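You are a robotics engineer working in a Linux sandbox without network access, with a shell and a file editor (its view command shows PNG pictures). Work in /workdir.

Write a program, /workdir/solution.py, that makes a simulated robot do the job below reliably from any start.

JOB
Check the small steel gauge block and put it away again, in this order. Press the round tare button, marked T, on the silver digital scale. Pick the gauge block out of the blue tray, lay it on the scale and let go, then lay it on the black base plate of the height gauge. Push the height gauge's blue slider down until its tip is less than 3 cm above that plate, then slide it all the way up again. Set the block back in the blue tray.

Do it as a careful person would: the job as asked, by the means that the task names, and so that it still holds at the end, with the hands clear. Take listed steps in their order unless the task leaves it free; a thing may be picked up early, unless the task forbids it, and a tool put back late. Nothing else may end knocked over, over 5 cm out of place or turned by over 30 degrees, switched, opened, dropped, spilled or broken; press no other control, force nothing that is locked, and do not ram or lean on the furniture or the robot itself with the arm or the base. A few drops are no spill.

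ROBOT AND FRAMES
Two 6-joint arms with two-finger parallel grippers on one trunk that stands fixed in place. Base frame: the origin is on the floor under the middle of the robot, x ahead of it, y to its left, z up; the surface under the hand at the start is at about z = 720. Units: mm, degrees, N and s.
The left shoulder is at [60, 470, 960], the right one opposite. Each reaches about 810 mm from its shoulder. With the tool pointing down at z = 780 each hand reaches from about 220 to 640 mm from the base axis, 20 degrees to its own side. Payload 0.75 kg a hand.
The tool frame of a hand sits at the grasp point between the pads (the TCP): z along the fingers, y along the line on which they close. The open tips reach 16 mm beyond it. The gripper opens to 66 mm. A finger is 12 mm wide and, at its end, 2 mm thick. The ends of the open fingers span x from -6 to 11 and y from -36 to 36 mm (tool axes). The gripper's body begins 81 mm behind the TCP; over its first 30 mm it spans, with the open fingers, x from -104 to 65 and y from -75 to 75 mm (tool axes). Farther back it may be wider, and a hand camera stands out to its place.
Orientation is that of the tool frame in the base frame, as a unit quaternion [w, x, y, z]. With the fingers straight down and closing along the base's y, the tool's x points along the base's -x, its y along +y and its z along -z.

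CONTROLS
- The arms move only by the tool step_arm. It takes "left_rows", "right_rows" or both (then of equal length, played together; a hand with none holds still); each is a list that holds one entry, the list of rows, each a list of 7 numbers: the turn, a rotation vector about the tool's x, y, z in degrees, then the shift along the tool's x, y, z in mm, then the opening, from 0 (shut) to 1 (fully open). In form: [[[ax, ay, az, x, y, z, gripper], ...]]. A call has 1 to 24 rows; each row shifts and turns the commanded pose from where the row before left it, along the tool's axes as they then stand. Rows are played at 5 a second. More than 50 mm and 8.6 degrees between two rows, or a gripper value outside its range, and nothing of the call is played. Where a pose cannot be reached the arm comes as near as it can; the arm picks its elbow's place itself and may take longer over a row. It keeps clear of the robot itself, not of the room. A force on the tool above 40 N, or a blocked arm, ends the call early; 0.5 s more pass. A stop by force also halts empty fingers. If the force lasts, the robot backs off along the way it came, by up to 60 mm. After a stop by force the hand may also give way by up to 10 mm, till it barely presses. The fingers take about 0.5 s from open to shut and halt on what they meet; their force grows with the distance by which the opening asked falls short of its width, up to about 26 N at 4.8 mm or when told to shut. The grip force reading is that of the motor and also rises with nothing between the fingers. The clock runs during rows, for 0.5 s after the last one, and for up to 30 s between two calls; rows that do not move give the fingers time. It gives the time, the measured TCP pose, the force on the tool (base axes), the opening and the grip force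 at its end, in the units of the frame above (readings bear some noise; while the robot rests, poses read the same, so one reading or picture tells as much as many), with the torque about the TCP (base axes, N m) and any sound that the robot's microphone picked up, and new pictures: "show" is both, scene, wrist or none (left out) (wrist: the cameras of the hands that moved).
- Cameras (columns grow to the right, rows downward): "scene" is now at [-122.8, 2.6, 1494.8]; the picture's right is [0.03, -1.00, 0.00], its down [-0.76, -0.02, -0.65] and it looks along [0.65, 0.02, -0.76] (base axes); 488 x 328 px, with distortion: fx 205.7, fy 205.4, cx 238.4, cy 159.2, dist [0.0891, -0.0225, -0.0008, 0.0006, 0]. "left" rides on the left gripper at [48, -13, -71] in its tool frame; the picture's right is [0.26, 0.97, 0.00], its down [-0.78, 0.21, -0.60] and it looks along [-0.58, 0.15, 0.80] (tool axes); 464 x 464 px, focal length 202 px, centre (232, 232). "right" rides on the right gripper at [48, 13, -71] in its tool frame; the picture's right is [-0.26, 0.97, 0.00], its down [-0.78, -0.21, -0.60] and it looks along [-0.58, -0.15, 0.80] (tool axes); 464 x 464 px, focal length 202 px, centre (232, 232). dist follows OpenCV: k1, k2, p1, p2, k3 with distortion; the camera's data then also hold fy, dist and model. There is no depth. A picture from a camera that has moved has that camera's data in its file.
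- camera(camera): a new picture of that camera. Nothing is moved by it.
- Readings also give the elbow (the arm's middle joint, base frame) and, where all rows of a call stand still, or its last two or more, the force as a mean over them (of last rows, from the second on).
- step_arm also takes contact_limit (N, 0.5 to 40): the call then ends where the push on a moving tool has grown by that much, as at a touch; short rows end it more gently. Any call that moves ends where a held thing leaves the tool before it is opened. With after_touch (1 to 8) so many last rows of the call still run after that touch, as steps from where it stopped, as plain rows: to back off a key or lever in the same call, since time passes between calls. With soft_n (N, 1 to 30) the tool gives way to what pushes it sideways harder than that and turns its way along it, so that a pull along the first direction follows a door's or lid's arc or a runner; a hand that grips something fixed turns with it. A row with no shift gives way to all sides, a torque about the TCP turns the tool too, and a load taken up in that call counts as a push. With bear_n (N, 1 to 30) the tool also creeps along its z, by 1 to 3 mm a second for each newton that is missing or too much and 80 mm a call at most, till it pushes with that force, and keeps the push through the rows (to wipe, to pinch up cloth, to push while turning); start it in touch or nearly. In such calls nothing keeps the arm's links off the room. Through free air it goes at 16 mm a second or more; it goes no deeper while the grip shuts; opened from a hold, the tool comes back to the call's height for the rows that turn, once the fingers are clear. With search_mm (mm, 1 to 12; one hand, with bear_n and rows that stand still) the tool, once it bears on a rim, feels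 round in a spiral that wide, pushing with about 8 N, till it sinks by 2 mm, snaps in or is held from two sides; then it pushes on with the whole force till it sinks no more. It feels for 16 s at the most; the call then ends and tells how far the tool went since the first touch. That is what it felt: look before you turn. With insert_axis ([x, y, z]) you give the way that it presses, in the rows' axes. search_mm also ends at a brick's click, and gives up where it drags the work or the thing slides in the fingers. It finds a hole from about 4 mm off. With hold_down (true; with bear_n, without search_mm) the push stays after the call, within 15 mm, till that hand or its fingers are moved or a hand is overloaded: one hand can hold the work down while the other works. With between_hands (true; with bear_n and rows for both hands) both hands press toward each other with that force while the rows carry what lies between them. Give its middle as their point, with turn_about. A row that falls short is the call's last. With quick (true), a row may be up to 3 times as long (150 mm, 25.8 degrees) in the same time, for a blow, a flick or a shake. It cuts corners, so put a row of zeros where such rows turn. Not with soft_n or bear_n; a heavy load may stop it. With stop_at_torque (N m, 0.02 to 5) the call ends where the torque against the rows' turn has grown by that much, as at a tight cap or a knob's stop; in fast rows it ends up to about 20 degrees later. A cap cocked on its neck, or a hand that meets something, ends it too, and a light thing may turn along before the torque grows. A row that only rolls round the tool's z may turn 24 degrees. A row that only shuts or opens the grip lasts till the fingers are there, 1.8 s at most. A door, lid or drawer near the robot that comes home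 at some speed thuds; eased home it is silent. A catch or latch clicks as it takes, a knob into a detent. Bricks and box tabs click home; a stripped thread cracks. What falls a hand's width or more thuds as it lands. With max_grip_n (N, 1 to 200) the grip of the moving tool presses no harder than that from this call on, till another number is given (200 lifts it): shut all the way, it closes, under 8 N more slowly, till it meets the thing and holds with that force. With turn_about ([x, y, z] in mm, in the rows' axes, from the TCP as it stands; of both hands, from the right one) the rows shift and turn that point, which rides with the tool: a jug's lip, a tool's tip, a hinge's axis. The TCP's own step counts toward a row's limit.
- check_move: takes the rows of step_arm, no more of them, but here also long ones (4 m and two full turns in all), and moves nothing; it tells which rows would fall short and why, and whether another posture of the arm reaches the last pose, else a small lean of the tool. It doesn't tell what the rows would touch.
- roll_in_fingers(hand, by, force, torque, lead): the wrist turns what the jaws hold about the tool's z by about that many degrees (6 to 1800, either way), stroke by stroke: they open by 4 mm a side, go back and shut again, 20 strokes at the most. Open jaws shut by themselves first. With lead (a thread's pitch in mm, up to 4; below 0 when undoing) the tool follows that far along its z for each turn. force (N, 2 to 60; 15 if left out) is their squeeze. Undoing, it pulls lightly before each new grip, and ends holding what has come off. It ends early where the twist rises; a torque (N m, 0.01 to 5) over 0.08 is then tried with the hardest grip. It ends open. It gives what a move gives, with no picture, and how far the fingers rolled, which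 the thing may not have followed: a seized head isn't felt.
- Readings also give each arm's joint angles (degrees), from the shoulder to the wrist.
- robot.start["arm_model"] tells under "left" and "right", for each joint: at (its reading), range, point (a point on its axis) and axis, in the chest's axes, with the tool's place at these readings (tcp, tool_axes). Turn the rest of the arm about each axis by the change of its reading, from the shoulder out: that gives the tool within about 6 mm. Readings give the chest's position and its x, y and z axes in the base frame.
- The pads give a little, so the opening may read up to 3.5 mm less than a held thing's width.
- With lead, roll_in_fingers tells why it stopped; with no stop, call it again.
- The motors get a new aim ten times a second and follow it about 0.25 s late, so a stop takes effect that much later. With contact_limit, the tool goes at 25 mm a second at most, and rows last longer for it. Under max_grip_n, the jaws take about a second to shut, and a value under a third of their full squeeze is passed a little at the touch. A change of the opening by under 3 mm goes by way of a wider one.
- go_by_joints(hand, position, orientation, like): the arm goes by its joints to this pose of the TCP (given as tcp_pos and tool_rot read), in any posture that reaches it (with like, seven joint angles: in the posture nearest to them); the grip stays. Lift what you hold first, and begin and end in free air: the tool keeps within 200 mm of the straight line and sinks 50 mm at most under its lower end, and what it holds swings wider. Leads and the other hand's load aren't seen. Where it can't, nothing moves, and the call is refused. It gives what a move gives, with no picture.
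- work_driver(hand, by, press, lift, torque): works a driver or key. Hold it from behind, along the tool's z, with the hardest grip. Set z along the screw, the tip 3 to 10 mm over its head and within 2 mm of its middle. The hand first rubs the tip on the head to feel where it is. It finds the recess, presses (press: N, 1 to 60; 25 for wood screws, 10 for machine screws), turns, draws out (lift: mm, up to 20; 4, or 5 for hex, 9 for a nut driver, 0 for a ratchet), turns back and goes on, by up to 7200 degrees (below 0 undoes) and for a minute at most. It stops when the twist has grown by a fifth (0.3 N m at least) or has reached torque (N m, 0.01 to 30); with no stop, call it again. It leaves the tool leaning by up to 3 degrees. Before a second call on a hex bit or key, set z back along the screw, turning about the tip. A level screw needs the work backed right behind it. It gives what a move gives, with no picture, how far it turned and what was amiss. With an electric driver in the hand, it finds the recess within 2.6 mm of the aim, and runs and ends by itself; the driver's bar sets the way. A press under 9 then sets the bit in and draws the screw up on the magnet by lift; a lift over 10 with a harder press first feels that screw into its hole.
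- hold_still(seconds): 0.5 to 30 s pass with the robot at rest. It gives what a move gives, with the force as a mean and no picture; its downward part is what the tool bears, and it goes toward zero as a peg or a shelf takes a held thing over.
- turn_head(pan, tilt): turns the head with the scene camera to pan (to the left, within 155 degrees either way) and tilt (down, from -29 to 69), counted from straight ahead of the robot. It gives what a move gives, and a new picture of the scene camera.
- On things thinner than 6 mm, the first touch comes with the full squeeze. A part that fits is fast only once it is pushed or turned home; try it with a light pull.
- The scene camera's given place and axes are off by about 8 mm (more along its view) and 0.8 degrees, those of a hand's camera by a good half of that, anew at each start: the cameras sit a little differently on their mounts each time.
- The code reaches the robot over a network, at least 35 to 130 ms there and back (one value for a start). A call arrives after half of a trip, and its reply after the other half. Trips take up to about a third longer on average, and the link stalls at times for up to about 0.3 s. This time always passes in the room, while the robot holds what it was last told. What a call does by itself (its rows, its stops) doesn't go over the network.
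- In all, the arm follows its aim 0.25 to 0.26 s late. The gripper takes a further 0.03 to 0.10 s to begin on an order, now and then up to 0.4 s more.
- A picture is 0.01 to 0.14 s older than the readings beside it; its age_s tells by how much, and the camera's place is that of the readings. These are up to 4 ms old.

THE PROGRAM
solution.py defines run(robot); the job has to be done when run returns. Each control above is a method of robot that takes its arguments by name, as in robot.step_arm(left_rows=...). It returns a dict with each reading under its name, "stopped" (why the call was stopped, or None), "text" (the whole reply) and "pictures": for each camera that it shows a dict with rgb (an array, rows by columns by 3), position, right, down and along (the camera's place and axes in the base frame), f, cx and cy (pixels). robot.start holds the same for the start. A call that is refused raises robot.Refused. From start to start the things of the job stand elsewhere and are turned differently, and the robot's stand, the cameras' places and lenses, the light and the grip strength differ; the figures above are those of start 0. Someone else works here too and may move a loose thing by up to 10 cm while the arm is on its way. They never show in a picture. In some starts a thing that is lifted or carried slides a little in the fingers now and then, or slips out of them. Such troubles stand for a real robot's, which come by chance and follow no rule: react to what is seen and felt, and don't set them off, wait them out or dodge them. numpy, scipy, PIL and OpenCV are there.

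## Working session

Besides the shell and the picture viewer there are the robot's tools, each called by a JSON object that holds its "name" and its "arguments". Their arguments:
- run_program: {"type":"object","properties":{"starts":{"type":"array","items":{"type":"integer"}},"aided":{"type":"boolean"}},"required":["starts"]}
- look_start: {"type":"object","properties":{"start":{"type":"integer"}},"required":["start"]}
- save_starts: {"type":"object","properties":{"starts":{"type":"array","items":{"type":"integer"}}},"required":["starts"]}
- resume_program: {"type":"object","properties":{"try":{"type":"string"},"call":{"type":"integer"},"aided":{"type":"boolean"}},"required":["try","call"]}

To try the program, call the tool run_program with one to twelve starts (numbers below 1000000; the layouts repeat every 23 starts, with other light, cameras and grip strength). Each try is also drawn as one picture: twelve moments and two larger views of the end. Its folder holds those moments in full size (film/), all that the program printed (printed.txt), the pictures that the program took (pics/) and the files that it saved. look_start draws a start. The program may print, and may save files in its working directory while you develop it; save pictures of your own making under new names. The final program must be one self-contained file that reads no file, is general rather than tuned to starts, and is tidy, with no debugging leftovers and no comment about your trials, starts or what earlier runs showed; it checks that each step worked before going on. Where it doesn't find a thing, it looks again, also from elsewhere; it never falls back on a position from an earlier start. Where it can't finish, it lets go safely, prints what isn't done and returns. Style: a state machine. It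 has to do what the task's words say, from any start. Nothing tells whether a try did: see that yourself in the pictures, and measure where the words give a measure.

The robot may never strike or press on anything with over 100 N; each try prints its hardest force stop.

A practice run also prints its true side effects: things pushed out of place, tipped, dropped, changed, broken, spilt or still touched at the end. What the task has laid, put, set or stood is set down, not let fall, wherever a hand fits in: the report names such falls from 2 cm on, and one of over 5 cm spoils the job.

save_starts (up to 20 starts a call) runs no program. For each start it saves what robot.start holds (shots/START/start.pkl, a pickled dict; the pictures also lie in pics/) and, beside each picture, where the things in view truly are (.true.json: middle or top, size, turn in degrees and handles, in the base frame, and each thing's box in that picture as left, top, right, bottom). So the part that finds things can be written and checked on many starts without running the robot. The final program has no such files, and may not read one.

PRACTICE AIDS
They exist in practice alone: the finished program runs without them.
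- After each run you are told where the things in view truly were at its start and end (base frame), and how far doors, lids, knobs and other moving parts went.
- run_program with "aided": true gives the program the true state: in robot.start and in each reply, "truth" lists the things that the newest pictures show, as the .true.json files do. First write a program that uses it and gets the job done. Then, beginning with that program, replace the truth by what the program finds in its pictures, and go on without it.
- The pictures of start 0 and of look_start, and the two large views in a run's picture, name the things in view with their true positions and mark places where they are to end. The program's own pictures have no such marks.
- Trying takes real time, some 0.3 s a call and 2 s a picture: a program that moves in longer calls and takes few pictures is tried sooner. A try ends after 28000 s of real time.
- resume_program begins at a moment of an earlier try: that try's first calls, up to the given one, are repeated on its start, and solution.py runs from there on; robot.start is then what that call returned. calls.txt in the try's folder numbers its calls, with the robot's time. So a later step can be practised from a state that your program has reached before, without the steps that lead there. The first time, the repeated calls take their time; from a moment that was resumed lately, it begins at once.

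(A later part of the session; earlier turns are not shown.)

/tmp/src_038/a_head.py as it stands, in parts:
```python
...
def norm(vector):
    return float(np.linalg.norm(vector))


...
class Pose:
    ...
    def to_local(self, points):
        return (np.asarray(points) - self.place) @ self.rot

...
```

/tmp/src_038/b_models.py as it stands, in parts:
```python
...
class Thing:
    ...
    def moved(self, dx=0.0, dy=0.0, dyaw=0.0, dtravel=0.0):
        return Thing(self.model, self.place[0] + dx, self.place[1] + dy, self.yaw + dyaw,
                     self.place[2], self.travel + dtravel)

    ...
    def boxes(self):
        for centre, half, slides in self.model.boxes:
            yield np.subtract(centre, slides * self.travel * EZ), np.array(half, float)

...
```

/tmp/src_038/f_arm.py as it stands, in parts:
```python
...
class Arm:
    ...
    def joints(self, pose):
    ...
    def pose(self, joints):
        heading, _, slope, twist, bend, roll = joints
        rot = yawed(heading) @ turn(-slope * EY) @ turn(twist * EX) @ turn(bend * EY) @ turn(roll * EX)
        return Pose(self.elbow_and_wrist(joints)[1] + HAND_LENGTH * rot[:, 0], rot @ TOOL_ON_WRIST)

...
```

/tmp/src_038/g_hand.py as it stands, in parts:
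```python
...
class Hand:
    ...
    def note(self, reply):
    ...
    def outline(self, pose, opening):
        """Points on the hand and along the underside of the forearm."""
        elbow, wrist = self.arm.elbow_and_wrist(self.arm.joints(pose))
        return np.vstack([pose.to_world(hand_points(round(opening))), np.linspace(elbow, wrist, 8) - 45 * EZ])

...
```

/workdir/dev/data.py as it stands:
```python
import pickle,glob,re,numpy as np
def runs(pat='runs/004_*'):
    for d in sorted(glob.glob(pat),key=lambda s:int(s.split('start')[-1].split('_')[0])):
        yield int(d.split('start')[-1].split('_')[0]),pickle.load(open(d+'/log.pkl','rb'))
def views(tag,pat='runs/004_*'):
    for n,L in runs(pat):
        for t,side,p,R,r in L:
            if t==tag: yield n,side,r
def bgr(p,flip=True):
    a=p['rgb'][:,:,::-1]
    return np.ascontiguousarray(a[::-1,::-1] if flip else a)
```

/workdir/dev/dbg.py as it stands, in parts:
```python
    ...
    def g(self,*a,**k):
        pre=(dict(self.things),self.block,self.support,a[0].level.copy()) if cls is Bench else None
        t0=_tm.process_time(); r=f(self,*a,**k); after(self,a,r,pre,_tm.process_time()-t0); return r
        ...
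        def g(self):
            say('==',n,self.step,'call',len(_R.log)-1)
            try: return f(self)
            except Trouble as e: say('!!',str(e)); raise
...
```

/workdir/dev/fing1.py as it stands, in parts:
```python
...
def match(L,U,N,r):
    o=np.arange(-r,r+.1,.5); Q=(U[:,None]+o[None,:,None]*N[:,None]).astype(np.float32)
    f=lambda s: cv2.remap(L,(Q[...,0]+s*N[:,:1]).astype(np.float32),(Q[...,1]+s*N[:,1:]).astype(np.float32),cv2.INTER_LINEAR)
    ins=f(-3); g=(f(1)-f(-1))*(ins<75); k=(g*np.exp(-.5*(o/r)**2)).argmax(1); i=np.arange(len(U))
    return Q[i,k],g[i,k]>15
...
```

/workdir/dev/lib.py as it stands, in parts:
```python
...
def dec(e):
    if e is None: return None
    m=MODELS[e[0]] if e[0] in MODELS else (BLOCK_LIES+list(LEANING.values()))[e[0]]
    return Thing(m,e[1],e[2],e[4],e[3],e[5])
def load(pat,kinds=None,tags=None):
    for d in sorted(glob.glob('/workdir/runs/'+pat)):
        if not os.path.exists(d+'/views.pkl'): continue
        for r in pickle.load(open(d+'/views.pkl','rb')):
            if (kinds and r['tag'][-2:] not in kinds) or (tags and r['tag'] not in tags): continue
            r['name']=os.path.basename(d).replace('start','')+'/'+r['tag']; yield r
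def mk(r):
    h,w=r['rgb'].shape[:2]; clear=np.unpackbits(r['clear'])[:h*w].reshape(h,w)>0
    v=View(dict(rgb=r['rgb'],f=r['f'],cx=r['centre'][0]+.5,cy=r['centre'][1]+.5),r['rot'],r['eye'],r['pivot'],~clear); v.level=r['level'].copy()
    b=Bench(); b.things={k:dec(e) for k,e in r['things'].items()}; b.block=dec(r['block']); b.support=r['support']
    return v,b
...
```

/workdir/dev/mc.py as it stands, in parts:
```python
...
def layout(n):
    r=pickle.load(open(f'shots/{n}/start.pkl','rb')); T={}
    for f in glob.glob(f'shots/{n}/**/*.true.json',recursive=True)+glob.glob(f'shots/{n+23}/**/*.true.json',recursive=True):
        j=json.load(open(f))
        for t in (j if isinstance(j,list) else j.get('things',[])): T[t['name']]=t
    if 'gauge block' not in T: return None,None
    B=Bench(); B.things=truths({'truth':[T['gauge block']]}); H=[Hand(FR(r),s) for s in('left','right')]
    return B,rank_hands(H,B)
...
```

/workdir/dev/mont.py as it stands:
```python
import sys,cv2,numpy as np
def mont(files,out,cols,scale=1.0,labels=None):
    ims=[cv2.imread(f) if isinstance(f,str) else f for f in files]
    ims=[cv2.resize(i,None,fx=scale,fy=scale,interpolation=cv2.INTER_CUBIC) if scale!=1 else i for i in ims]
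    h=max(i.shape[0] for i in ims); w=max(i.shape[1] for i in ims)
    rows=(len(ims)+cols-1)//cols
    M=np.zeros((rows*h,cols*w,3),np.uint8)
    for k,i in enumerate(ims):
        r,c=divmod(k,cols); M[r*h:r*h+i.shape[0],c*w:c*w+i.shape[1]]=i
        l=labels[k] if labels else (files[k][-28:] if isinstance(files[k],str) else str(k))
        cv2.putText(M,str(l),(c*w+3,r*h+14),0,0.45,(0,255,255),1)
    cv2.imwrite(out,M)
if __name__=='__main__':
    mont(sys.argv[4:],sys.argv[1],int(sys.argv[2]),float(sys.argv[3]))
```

```bash
cd /workdir; python dev/mont.py /workdir/v/m.jpg 3 0.6 runs/038_start129/{32sv,34fb,35fb}.jpg runs/038_start129/film/{09_218s,10_257s,11_299s}.png; cat > dev/r129.py <<'E'
from lib import *
import mc
mc.rank_hands=lambda H,B:H
L=pickle.load(open('runs/038_start129/log.pkl','rb'))
_,H=mc.layout(14); h=H[1]
V={r['tag']:r for r in load('038_start129')}
for tag,calls in (('32sv',[132,133,134,135]),('34fb',range(134,151))):
    r=V[tag]; v,B=mk(r); g=dec(r['result']) if tag=='32sv' else B.things['gauge']
    if tag=='34fb':
        b0=dec(r['block']); b1=dec(r['result']); g=g.moved(*(b1.place-b0.place)[:2])
    h.level=r['level_after']
    for c in calls:
        h.note(L[c][2]); P=h.outline(h.pose,h.width); loc=g.to_local(P); out=[]
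        for centre,half in list(g.boxes())[2:]:
            gap=np.abs(loc-centre)-half; d=np.linalg.norm(np.maximum(gap,0),axis=1)+np.minimum(gap.max(1),0); i=d.argmin(); out.append((round(d[i]),h.pose.to_local(P[i]).round().astype(int).tolist()))
        print(tag,c,h.pose.place.round(),out)
print(h.pose.rot.round(2), h.joints(h.pose).round())
E
python dev/r129.py
```

```text
32sv 132 [524. -82. 892.] [(88, [-1, -35, 16]), (61, [-1, -35, 16]), (71, [-1, -33, 16]), (73, [-1, -33, 16]), (47, [-13, -48, -20])]
32sv 133 [524. -81. 892.] [(88, [0, -35, 16]), (61, [0, -35, 16]), (71, [0, -33, 16]), (72, [0, -33, 16]), (47, [-13, -48, -20])]
32sv 134 [583. -18. 859.] [(31, [-34, -75, -81]), (11, [-34, -75, -81]), (7, [-16, -36, -29]), (12, [-16, -36, -29]), (17, [17, -75, -81])]
32sv 135 [578. -20. 838.] [(31, [-34, -75, -81]), (11, [-34, -75, -81]), (7, [-19, -39, -38]), (10, [-19, -39, -38]), (17, [-17, -75, -81])]
34fb 134 [583. -18. 855.] [(24, [-34, -75, -81]), (3, [-34, -75, -81]), (-1, [-16, -36, -29]), (4, [-16, -36, -29]), (10, [0, -75, -81])]
34fb 135 [578. -20. 833.] [(25, [-34, -75, -81]), (4, [-34, -75, -81]), (9, [-19, -39, -38]), (5, [-16, -36, -29]), (10, [-17, -75, -81])]
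34fb 136 [578. -27. 825.] [(23, [-34, -75, -81]), (0, [-34, -75, -81]), (15, [-21, -42, -52]), (6, [-13, -32, -20]), (8, [-17, -75, -81])]
34fb 137 [578. -27. 824.] [(23, [-34, -75, -81]), (-1, [-34, -75, -81]), (16, [-21, -42, -52]), (6, [-13, -32, -20]), (8, [-17, -75, -81])]
34fb 138 [577. -23. 825.] [(26, [-34, -75, -81]), (4, [-34, -75, -81]), (14, [-21, -42, -52]), (7, [-16, -36, -29]), (11, [-17, -75, -81])]
34fb 139 [577. -23. 825.] [(26, [-34, -75, -81]), (4, [-34, -75, -81]), (14, [-21, -42, -52]), (7, [-16, -36, -29]), (11, [-17, -75, -81])]
34fb 140 [575. -18. 809.] [(29, [-34, -75, -81]), (9, [-34, -75, -81]), (19, [-34, -75, -81]), (8, [-19, -39, -38]), (15, [-34, -75, -111])]
34fb 141 [572. -19. 798.] [(31, [-34, -75, -81]), (10, [-34, -75, -81]), (20, [-34, -75, -81]), (15, [-19, -39, -38]), (15, [-34, -75, -111])]
34fb 142 [571. -19. 796.] [(31, [-34, -75, -81]), (10, [-34, -75, -81]), (21, [-34, -75, -81]), (16, [-21, -42, -52]), (16, [-34, -75, -111])]
34fb 143 [571. -20. 789.] [(31, [-34, -75, -81]), (13, [-34, -75, -81]), (20, [-70, -34, -100]), (18, [-21, -42, -52]), (17, [-34, -75, -111])]
34fb 144 [572. -19. 785.] [(32, [-34, -75, -81]), (15, [-34, -75, -111]), (17, [-70, -34, -100]), (19, [-21, -42, -52]), (19, [-34, -75, -111])]
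34fb 145 [572. -17. 785.] [(32, [-34, -75, -81]), (15, [-34, -75, -111]), (17, [-70, -34, -100]), (18, [-21, -42, -52]), (20, [-34, -75, -111])]
34fb 146 [571. -19. 782.] [(33, [-34, -75, -81]), (16, [-34, -75, -111]), (15, [-70, -34, -100]), (21, [-21, -42, -52]), (22, [-34, -75, -111])]
34fb 147 [571. -19. 782.] [(32, [-34, -75, -81]), (16, [-34, -75, -111]), (15, [-70, -34, -100]), (23, [-70, -34, -100]), (22, [-34, -75, -111])]
34fb 148 [566. -23. 788.] [(34, [-34, -75, -81]), (15, [-34, -75, -81]), (20, [-70, -34, -100]), (25, [-21, -35, -52]), (18, [-34, -75, -111])]
34fb 149 [570. -21. 814.] [(33, [-34, -75, -81]), (10, [-34, -75, -81]), (23, [-21, -35, -52]), (18, [-19, -31, -38]), (17, [-34, -75, -111])]
34fb 150 [411.   1. 864.] [(119, [45, -45, -230]), (104, [45, -45, -170]), (93, [34, -75, -111]), (99, [34, -75, -81]), (102, [45, -45, -170])]
[[ 0.39 -0.89 -0.25]
 [-0.71 -0.46  0.53]
 [-0.59 -0.03 -0.81]] [ 42.  29. -18.  40.  69. -89.]
```

View /workdir/v/m.jpg

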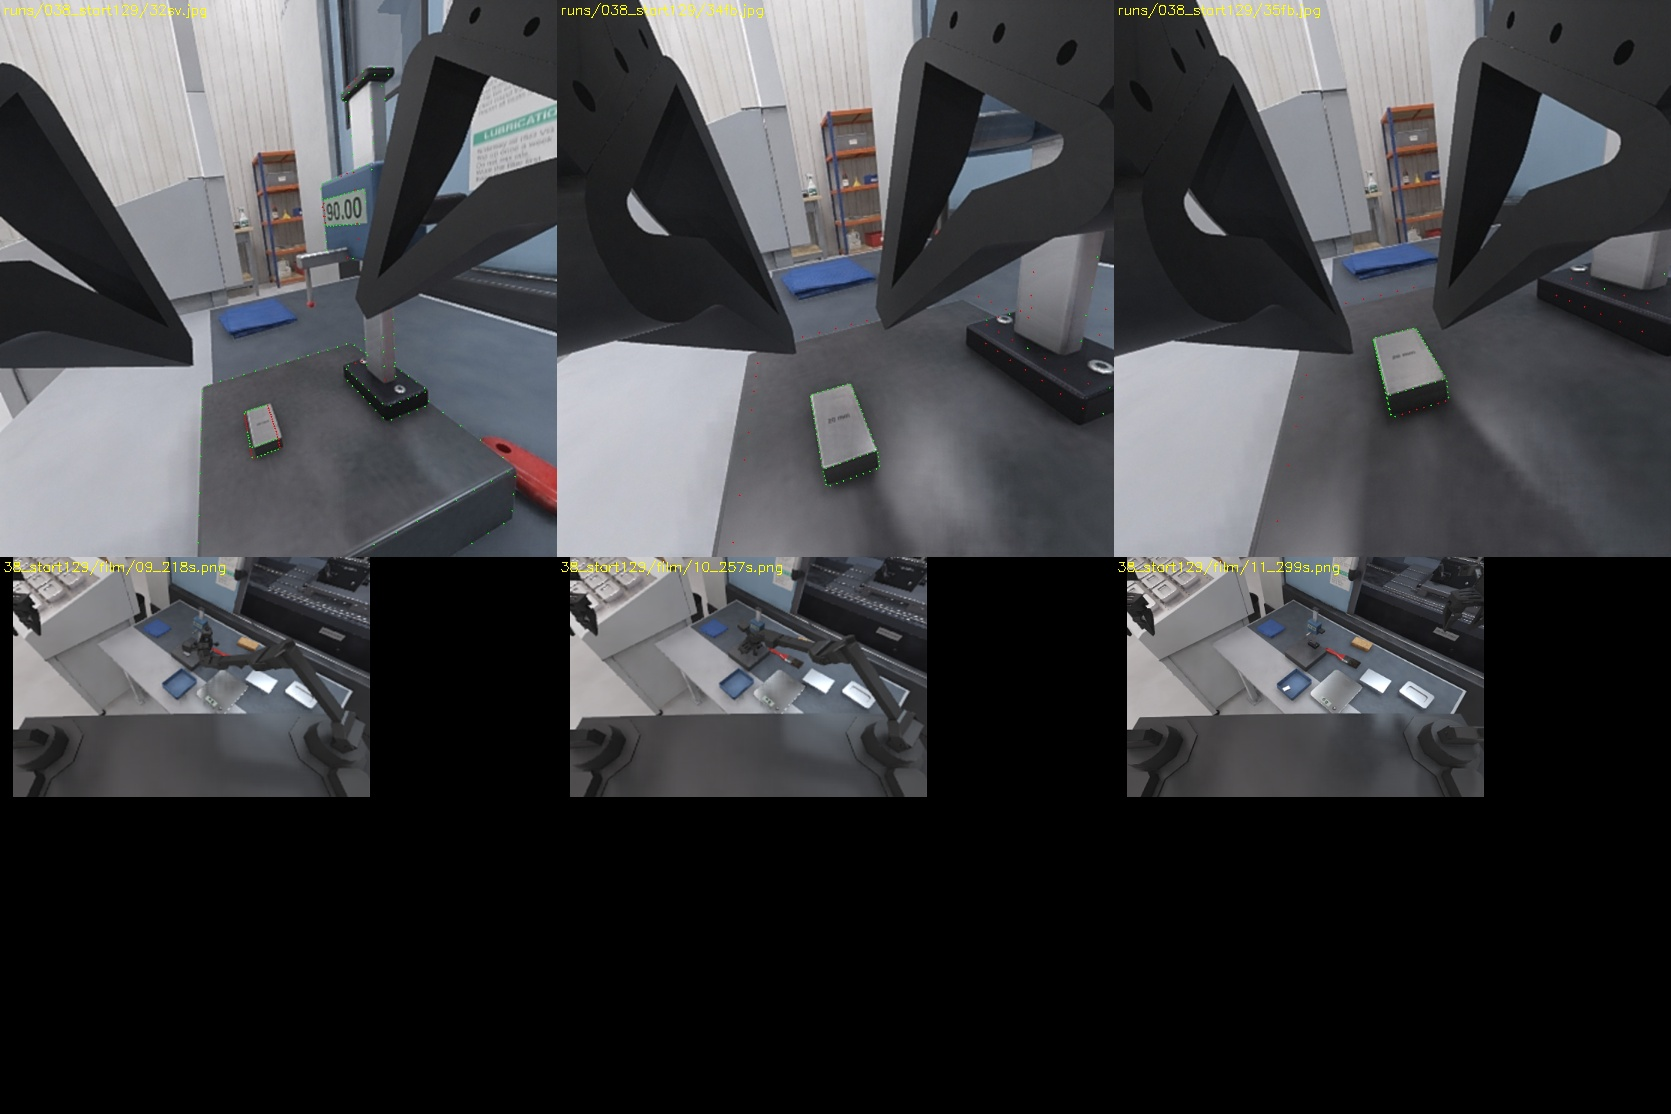

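```bash
cd /workdir; grep -E "sv OK gauge|carry" runs/038_start129/trace.txt | cut -c1-140; python - <<'E'
import glob,re,numpy as np
v=[]
for d in sorted(glob.glob('runs/0[23]*')):
    try: T=open(d+'/trace.txt').read().split('\n')
    except Exception: continue
    st='';n=0
    for l in T:
        if l.startswith('=='): st=l.split()[1]
        elif st=='slide_down' and (m:=re.match(r'\s+\d+sl OK gauge (\S+) (\S+) \[.*?\] (\S+) (\S+)',l)):
            v.append(float(m[4])); break
print(len(v),np.percentile(v,[0,5,25,50,75,95,100]),np.std(v))
E
```

```text
  carry 4.14 left 36 1 59.0
  carry 1.91 left 36 1 59.0
  21sv OK gauge 0.57 0.41 [601.5, -25.4, 720.0] -42.23 2.98 lv [3.3, -0.9, 2.0]  0.7s
  23sv OK gauge 0.62 0.56 [602.9, -26.6, 720.0] -42.26 1.46 lv [3.1, -1.3, 2.5]  0.6s
  25sv OK gauge 0.52 0.55 [620.9, -69.6, 720.0] -50.13 1.53 lv [0.5, -1.4, 5.9]  0.5s
  26sv OK gauge 0.55 0.55 [619.8, -69.2, 720.0] -50.27 0.94 lv [0.4, -1.1, 7.1]  0.6s
  carry 14.17 right 36 2 34.0
  32sv OK gauge 0.58 0.39 [609.6, -50.7, 720.0] -47.5 -0.01 lv [0.6, -4.3, 10.2]  1.0s
79 [-1.06   0.38   0.985  1.37   1.835  2.361  2.62 ] 0.6269153698455366
```

```bash
cd /workdir; ls; wc -l src/*.py; cat src/j_job.py
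```

```text
dev
pics
runs
shots
solution.py
src
start0
v
   93 src/a_head.py
  173 src/b_models.py
  287 src/d_vision.py
   54 src/e_camera.py
   80 src/f_arm.py
  181 src/g_hand.py
  198 src/h_bench.py
  290 src/i_plan.py
  470 src/j_job.py
 1826 total


# ---------------------------------------------------------------- the job

class State(enum.Enum):
    FIND = "find the tray, the scale and the height gauge"
    TARE = "press the tare button"
    PICK = "pick up the block"
    DRAG = "drag the block to where it can be picked up"
    LAY = "lay the block down"
    CHECK = "check where the block lies"
    TIP = "tip the standing block flat"
    SLIDE_DOWN = "push the slider down"
    SLIDE_UP = "slide the slider up"
    CLEAR = "take the hands away"
    DONE = "done"


# The steps of the job, each with the state that begins it and the thing that the block goes to.
STEPS = [("find the things", State.FIND, None),
         ("press the tare button", State.TARE, None),
         ("lay the block on the scale", State.PICK, "scale"),
         ("lay the block on the base plate", State.PICK, "gauge"),
         ("push the slider down", State.SLIDE_DOWN, None),
         ("slide the slider up", State.SLIDE_UP, None),
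         ("set the block back in the tray", State.PICK, "tray"),
         ("take the hands away", State.CLEAR, None)]
TRIES_A_STEP = 10
HEAD_POSES = [(0, 52), (30, 50), (-30, 50), (0, 40), (55, 55), (-55, 55)]


class Job:
    def __init__(self, robot):
        self.robot = robot
        self.hands = [Hand(robot, side) for side in ("left", "right")]
        self.hand = None
        self.bench = Bench()
        self.step = 0
        self.tries = collections.Counter()
        self.grip = None
        self.fork = None
        self.first_sight = None
        self.lost_at = None
        self.glances = []

    def run(self):
        actions = {State.FIND: self.find, State.TARE: self.tare, State.PICK: self.pick, State.DRAG: self.drag,
                   State.LAY: self.lay, State.CHECK: self.check, State.TIP: self.tip,
                   State.SLIDE_DOWN: self.slide_down, State.SLIDE_UP: self.slide_up, State.CLEAR: self.clear}
        state = State.FIND
        while state is not State.DONE:
            self.tries[self.step, state] += 1
            if self.tries[self.step, state] > TRIES_A_STEP:
                self.give_up()
                return
            try:
                state = actions[state]()
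            except (Trouble, self.robot.Refused) as trouble:
                print(f"Could not {state.value}: {trouble}.")
                state = self.recover()
        print("The job is done.")

    def next_step(self):
        self.step += 1
        return STEPS[self.step][1] if self.step < len(STEPS) else State.DONE

    @property
    def target(self):
        return STEPS[self.step][2]

    # ------------------------------------------------------------ moving and looking

    def park(self, hand):
        hand.travel(Pose((330, hand.arm.shoulder[1], 1120), pointing(0, 0)), self.bench.all())

    def use(self, hand):
        """Make this the working hand, with the other one out of the way."""
        if self.hand not in (None, hand):
            self.park(self.hand)
        self.hand = hand

    def turn_head(self, pan, tilt):
        return head_view(self.robot.turn_head(pan=pan, tilt=tilt)["pictures"]["scene"])

    def look_over(self, names):
        """Find things with the head camera, turning the head until each has been seen well."""
        best = dict.fromkeys(names, 0.0)
        for pan, tilt in HEAD_POSES:
            view = self.turn_head(pan, tilt)
            self.first_sight = self.first_sight or view
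            for name in [name for name in names if best[name] < SURE]:
                thing = self.bench.overview(view, name)
                if thing and thing.score > max(best[name], 0.3):
                    self.bench.update(name, thing)
                    best[name] = thing.score
            if min(best.values()) >= SURE:
                return
        if missing := [name for name in names if not best[name]]:
            raise Trouble(f"the {' and the '.join(missing)} did not show")

    def find_anew(self, name):
        """Doubt where a thing was taken to be, and search the whole bench for it."""
        self.bench.mistakes[name].append(self.bench.things[name].place)
        if self.hand:
            self.park(self.hand)
        self.look_over([name])

    def look_at(self, name, pose):
        """Take the working hand to where it sees a working pose, and find the thing if the pose is at it."""
        for distance in (LOOK, LOOK + 70):
            _, vantage = cheapest(vantages(self.hand, self.bench, pose, distance), "a place to look from")
            self.hand.travel(vantage, self.bench.all())
            if not self.hand.laden and self.hand.opening < FULL_OPENING:
                self.hand.set_opening(FULL_OPENING)
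            view = self.hand.view()
            if self.bench.survey(view, name) or self.bench.things[name].distance(pose.place) > 35:
                self.hand.level = view.level
                return view
        self.find_anew(name)
        raise Trouble(f"the {name} was not where it had been")

    def track(self, name):
        """Find a thing again from close by; tells whether it shows there."""
        view = self.hand.view()
        found = self.bench.track(view, self.bench.things[name], 16)
        if found is None or found.score < SURE:
            return False
        self.bench.update(name, found)
        self.hand.level = view.level
        return True

    def aim_at(self, name, plan):
        """Look from near the pose that plan gives, until that pose holds still; returns the last plan."""
        for _ in range(3):
            try:
                hand, pose, choice = plan()
            except Trouble:
                self.find_anew(name)
                raise
            self.use(hand)
            before = self.bench.things[name]
            self.look_at(name, pose)
            after = self.bench.things[name]
            if norm(after.place - before.place) < 40 and abs(wrap(after.yaw - before.yaw)) < 12:
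                break
        return choice

    # ------------------------------------------------------------ the states

    def find(self):
        for hand in self.hands:
            hand.mount.measure(self.robot.start["pictures"][hand.side], self.robot.start[f"{hand.side}_grip_width"])
            self.park(hand)
            hand.measure_mount()
        self.look_over(MODELS)
        self.hands = rank_hands(self.hands, self.bench)
        return self.next_step()

    def tare(self):
        def plan():
            hand, *style = plan_press(self.hands, self.bench)
            return hand, button_pose(self.bench.things["scale"], *style), style

        def button():
            return button_pose(self.bench.things["scale"], *style)

        style = self.aim_at("scale", plan)
        hand = self.hand
        hand.opening = 0
        for height in (45, 16):
            hand.settle(button().raised(height), 2.5)
            if not self.track("scale"):
                raise Trouble("the scale was not where it had been")
        hand.settle(button().raised(10), 1.5)
        hand.sink(button(), 8, 8, click=True)
        pressed = hand.clicked
        if pressed:
            hand.move([hand.pose.raised(-3.5)])
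        hand.settle(hand.pose.raised(60), 10, 15)
        if not pressed:
            raise Trouble("the button did not click")
        return self.next_step()

    def leads(self):
        """Place, reach and least proof of each look for the block: where it was, what has changed, the things."""
        tops = [self.bench.things[name].to_world(TOPS[name][0]) for name in TOPS]
        last = tops[0] if self.lost_at is None else self.lost_at
        yield last, 180, LIKELY
        self.park(self.hand)
        for place in changed_places(self.first_sight, self.turn_head(*HEAD_POSES[0]), last):
            yield place, 80, FAINT
        for place in [last] + sorted(tops, key=lambda top: norm(top - last)):
            yield place, 180, FAINT

    def glance(self, place):
        """A view of a place from a new side, or None if no hand gets near it."""
        hand, pose = plan_glance(self.hands, self.bench, place, self.glances)
        if hand is None:
            return None
        self.glances.append(pose)
        self.use(hand)
        return self.look_at(self.bench.nearest(place), pose)

    def seek_block(self):
        """Follow the leads until the block shows plainly, or in two looks."""
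        bench = self.bench
        for place, reach, least in self.leads():
            view = self.glance(place)
            if view and bench.spot_block(view, place, reach, least):
                if bench.block.score > PLAIN:
                    return
                view = self.glance(bench.block.place)
                if view and bench.spot_block(view, bench.block.place, 30, LIKELY):
                    return
                bench.forget_block()
        raise Trouble("the block did not show")

    def lose_block(self, why):
        self.lost_at = self.bench.block.place
        self.bench.forget_block()
        return Trouble(why)

    def see_block(self, view, distance):
        """Find the block in the working hand's view; tells whether it lies within that distance of before."""
        before = self.bench.block
        if not self.bench.find_block(view):
            raise self.lose_block("the block was not where it had been")
        self.hand.level, after = view.level, self.bench.block
        return (after.model is before.model and norm(after.place - before.place) < distance
                and abs(wrap(after.yaw - before.yaw, 180)) < 15)

    def close_in(self, pose, heights):
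        """Come down over a pose that goes with the block, and look at the block from each of these heights."""
        for height in heights:
            self.hand.settle(pose().raised(height), 2.5)
            if not self.see_block(self.hand.view(), 16):
                raise Trouble("the block has moved")

    def pick(self):
        bench = self.bench

        def grasp():
            return grip_pose(bench.block.place, heading + wrap(bench.block.yaw - heading, 90), tilt)

        if bench.block is None:
            self.seek_block()
        _, hand, tilt, quarter, opening = Carries(self.hands, bench, self.target).best(bench.block)
        if hand is None:
            return State.DRAG
        heading = bench.block.yaw + 90 * quarter
        self.use(hand)
        if not self.see_block(self.look_at(bench.landmark, grasp()), 20):
            return State.PICK
        hand.opening = opening
        self.close_in(grasp, (48, 16))
        trail = hand.sink(grasp(), -1, 4)
        if trail is not None:
            if hand.pose.place[2] > grasp().place[2] + 4:
                raise Trouble("something holds the fingers up")
            hand.ease(trail)
        hand.set_opening(0)
        thickness = 2 * bench.block.model.half[1 - quarter % 2]
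        if not -4.5 < hand.width - thickness < 0.7:
            hand.set_opening(opening)
            raise self.lose_block("the fingers did not get a proper hold")
        self.grip = Grip(bench.block.model, tilt, quarter, opening, hand.pose.place[2] - grasp().place[2])
        hand.laden, bench.block, self.glances = True, None, []
        hand.settle(hand.pose.raised(max(BENCH + 85 - hand.pose.place[2], 35)), 10, 10, step=15)
        return State.LAY

    def pull(self, hand, style, shift):
        """Put a fingertip on the block, if that is still where it was, and draw it along."""
        bench = self.bench

        def touch():
            return drag_pose(bench.block, *style)

        self.use(hand)
        if not self.see_block(self.look_at(bench.landmark, touch()), 20):
            return
        self.close_in(lambda: touch().backed(45), [12])
        hand.set_opening(0)
        for distance in (20, 0):
            hand.settle(touch().backed(distance).raised(12), 2, 4)
        touched = hand.sink(touch(), 7, 5) is not None and hand.pose.place[2] < touch().place[2] + PAN_TOP
        if touched:
            start, height = hand.pose, hand.pose.place[2] - touch().place[2]
            # Met high, the block leans on something, and is only drawn down off it.
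            way = shift * (1 + 5 / norm(shift)) if height < 6 else shift * 22 / norm(shift) - height * EZ
            hand.move(start.line_to(start.shifted(way), 4))
            bench.block = bench.block.moved(*(hand.pose.place - start.place)[:2])
        hand.settle(hand.pose.raised(12), 8)
        hand.settle(hand.pose.backed(45), 8, 12)
        if not touched:
            raise Trouble("the fingertip did not come down on the block")
        self.see_block(self.look_at(bench.landmark, touch()), 20)

    def drag(self):
        if all(bed_cost(hand, self.bench, self.target) == math.inf for hand in self.hands):
            self.find_anew(self.target)
            raise Trouble(f"no hand can get at the {self.target}")
        try:
            way = plan_drag(self.hands, self.bench, self.target)
        except Trouble as trouble:
            raise self.lose_block(trouble) from None
        self.pull(*way)
        return State.PICK

    def tip(self):
        self.pull(*plan_tip(self.hands, self.bench))
        return State.CHECK

    def lay(self):
        bench, hand, grip, name = self.bench, self.hand, self.grip, self.target

        def plan():
            _, spot, heading = cheapest([plan_lay(hand, bench, name, grip.tilt, grip.quarter, grip.opening)], name)
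            return hand, grip_pose(bench.things[name].to_world(spot), heading, grip.tilt), (spot, heading)

        def goal():
            return grip_pose(bench.things[name].to_world(spot), heading, grip.tilt).raised(grip.height)

        spot, heading = self.aim_at(name, plan)
        hand.settle(goal().raised(52), 4)
        if not self.track(name):
            before = goal()
            self.look_at(name, before)
            if norm(goal().place - before.place) > 15:
                raise Trouble(f"the {name} has moved")
            hand.settle(goal().raised(52), 4)
        hand.settle(goal().raised(14), 3)
        trail = hand.sink(goal(), 14, 4)
        if trail is None:
            raise Trouble("the block met nothing to lie on")
        hand.ease(trail)
        self.let_go()
        x, y, z = bench.things[name].to_world(spot)
        bench.block, bench.support = Thing(grip.model, x, y, heading - 90 * grip.quarter, z), name
        hand.settle(hand.pose.raised(50), 8, 12)
        return State.CHECK

    def let_go(self):
        self.hand.laden = False
        self.hand.set_opening(self.grip.opening)

    def check(self):
        bench = self.bench
        self.see_block(self.look_at(bench.landmark, self.hand.pose.raised(-45)), 20)
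        if not bench.lies_on(self.target, bench.block.place, BEDS):
            raise Trouble("the block lies beside its place")
        if bench.block.model is not BLOCK and self.tries[self.step, State.TIP] < 3:
            return State.TIP
        return self.next_step()

    def fork_at(self, travel):
        return fork_pose(self.bench.things["gauge"], travel, *self.fork)

    def read_slider(self):
        view = self.hand.view()
        travel = self.bench.measure_slider(view)
        if travel is None:
            raise Trouble("the slider did not show")
        self.hand.level = view.level
        return travel

    def fork_slider(self):
        """Put the fingers above and below the slider's tab; returns how far it is down."""
        def plan():
            hand, self.fork = plan_fork(self.hands, self.bench)
            return hand, self.fork_at(self.bench.things["gauge"].travel), None

        self.aim_at("gauge", plan)
        travel = self.read_slider()
        self.hand.opening = 50
        for distance in (60, 36):
            self.hand.settle(self.fork_at(travel).backed(distance), 2.5, 4)
            travel = self.read_slider()
        self.hand.settle(self.fork_at(travel).backed(12), 2.5, 5, step=8)
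        self.hand.settle(self.fork_at(travel), 2.5, 5, step=8)
        return travel

    def stroke(self, path):
        """Move the forked fingers, and reckon how far that takes the slider."""
        gauge, play = self.bench.things["gauge"], fork_play(self.fork.tilt)
        try:
            self.hand.move(path)
        finally:
            middle = self.fork_at(0).place[2] - self.hand.pose.place[2]
            gauge.travel = float(np.clip(np.clip(gauge.travel, middle - play, middle + play), 0, STROKE))

    def leave_slider(self):
        self.hand.set_opening(FULL_OPENING)
        middle, self.fork = self.fork_at(self.bench.things["gauge"].travel), None
        for distance in (7, 15, 24, 36, 60):
            self.hand.move(self.hand.pose.line_to(middle.backed(distance), 8))

    def slide_down(self):
        travel = self.fork_slider()
        if tip_height(travel) > LOW_ENOUGH:
            self.hand.set_opening(FORK_OPENING)
            end = SLIDE + fork_play(self.fork.tilt)
            for stage in [*stages(travel, end, 20), end]:
                self.stroke(self.hand.pose.line_to(self.fork_at(stage), 7))
            self.hand.set_opening(FULL_OPENING)
            travel = self.read_slider()
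        if tip_height(travel) > LOW_ENOUGH:
            raise Trouble(f"the tip is still {tip_height(travel):.0f} mm above the plate")
        return self.next_step()

    def slide_up(self):
        start = self.bench.things["gauge"].travel if self.fork else self.fork_slider()
        hand, gauge = self.hand, self.bench.things["gauge"]
        start -= fork_play(self.fork.tilt) - 3
        hand.set_opening(FORK_OPENING)
        for _ in range(3):
            if hand.pose.place[2] < self.fork_at(start).place[2] - 9:
                self.stroke(hand.pose.line_to(self.fork_at(start), 8))
        top = -fork_play(90) - 3
        for travel in [*stages(start, top + 8, 18), top + 3, top, top]:
            tilt = lifting_tilt(hand, gauge, travel, self.fork.bearing, self.fork.roll, hand.joints(hand.pose)[1])
            self.fork = self.fork._replace(tilt=tilt)
            self.stroke(hand.pose.line_to(self.fork_at(travel), 6))
            if gauge.travel < 3 and hand.finger_force > 4.5:
                break
        for _ in range(3):
            if hand.finger_force > 3.5:
                hand.move([hand.pose.raised(-6)])
        self.leave_slider()
        travel = self.read_slider()
        if travel > 2:
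            raise Trouble(f"the slider is still {travel:.0f} mm down")
        return self.next_step()

    def clear(self):
        self.park(self.hand)
        return self.next_step()

    # ------------------------------------------------------------ troubles

    def recover(self):
        """Back the working hand away from what it was at; returns the state to go on in."""
        hand = self.hand
        if hand is not None:
            hand.mishaps.append(hand.pose)
            if hand.laden and hand.width < 5:
                hand.laden, self.lost_at = False, hand.pose.to_world(PAD) * (1, 1, 0) + BENCH * EZ
            with contextlib.suppress(Trouble, self.robot.Refused):
                if self.fork:
                    self.leave_slider()
                elif hand.pose.place[2] < BENCH + 100:
                    hand.settle(hand.pose.raised(BENCH + 100 - hand.pose.place[2]), 10, 12)
            self.fork = None
        return State.LAY if hand is not None and hand.laden else STEPS[self.step][1]

    def give_up(self):
        """Set down what is held, take the hands away and say what is left undone."""
        self.recover()
        with contextlib.suppress(Trouble, self.robot.Refused):
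            if self.hand is not None and self.hand.laden:
                self.hand.sink(self.hand.pose.raised(BENCH + 15 - self.hand.pose.place[2]), 10, 4)
                self.let_go()
                self.recover()
        with contextlib.suppress(Trouble, self.robot.Refused):
            if self.hand is not None:
                self.park(self.hand)
        print("Not done: " + "; ".join(step[0] for step in STEPS[self.step:]) + ".")


def run(robot):
    Job(robot).run()
```

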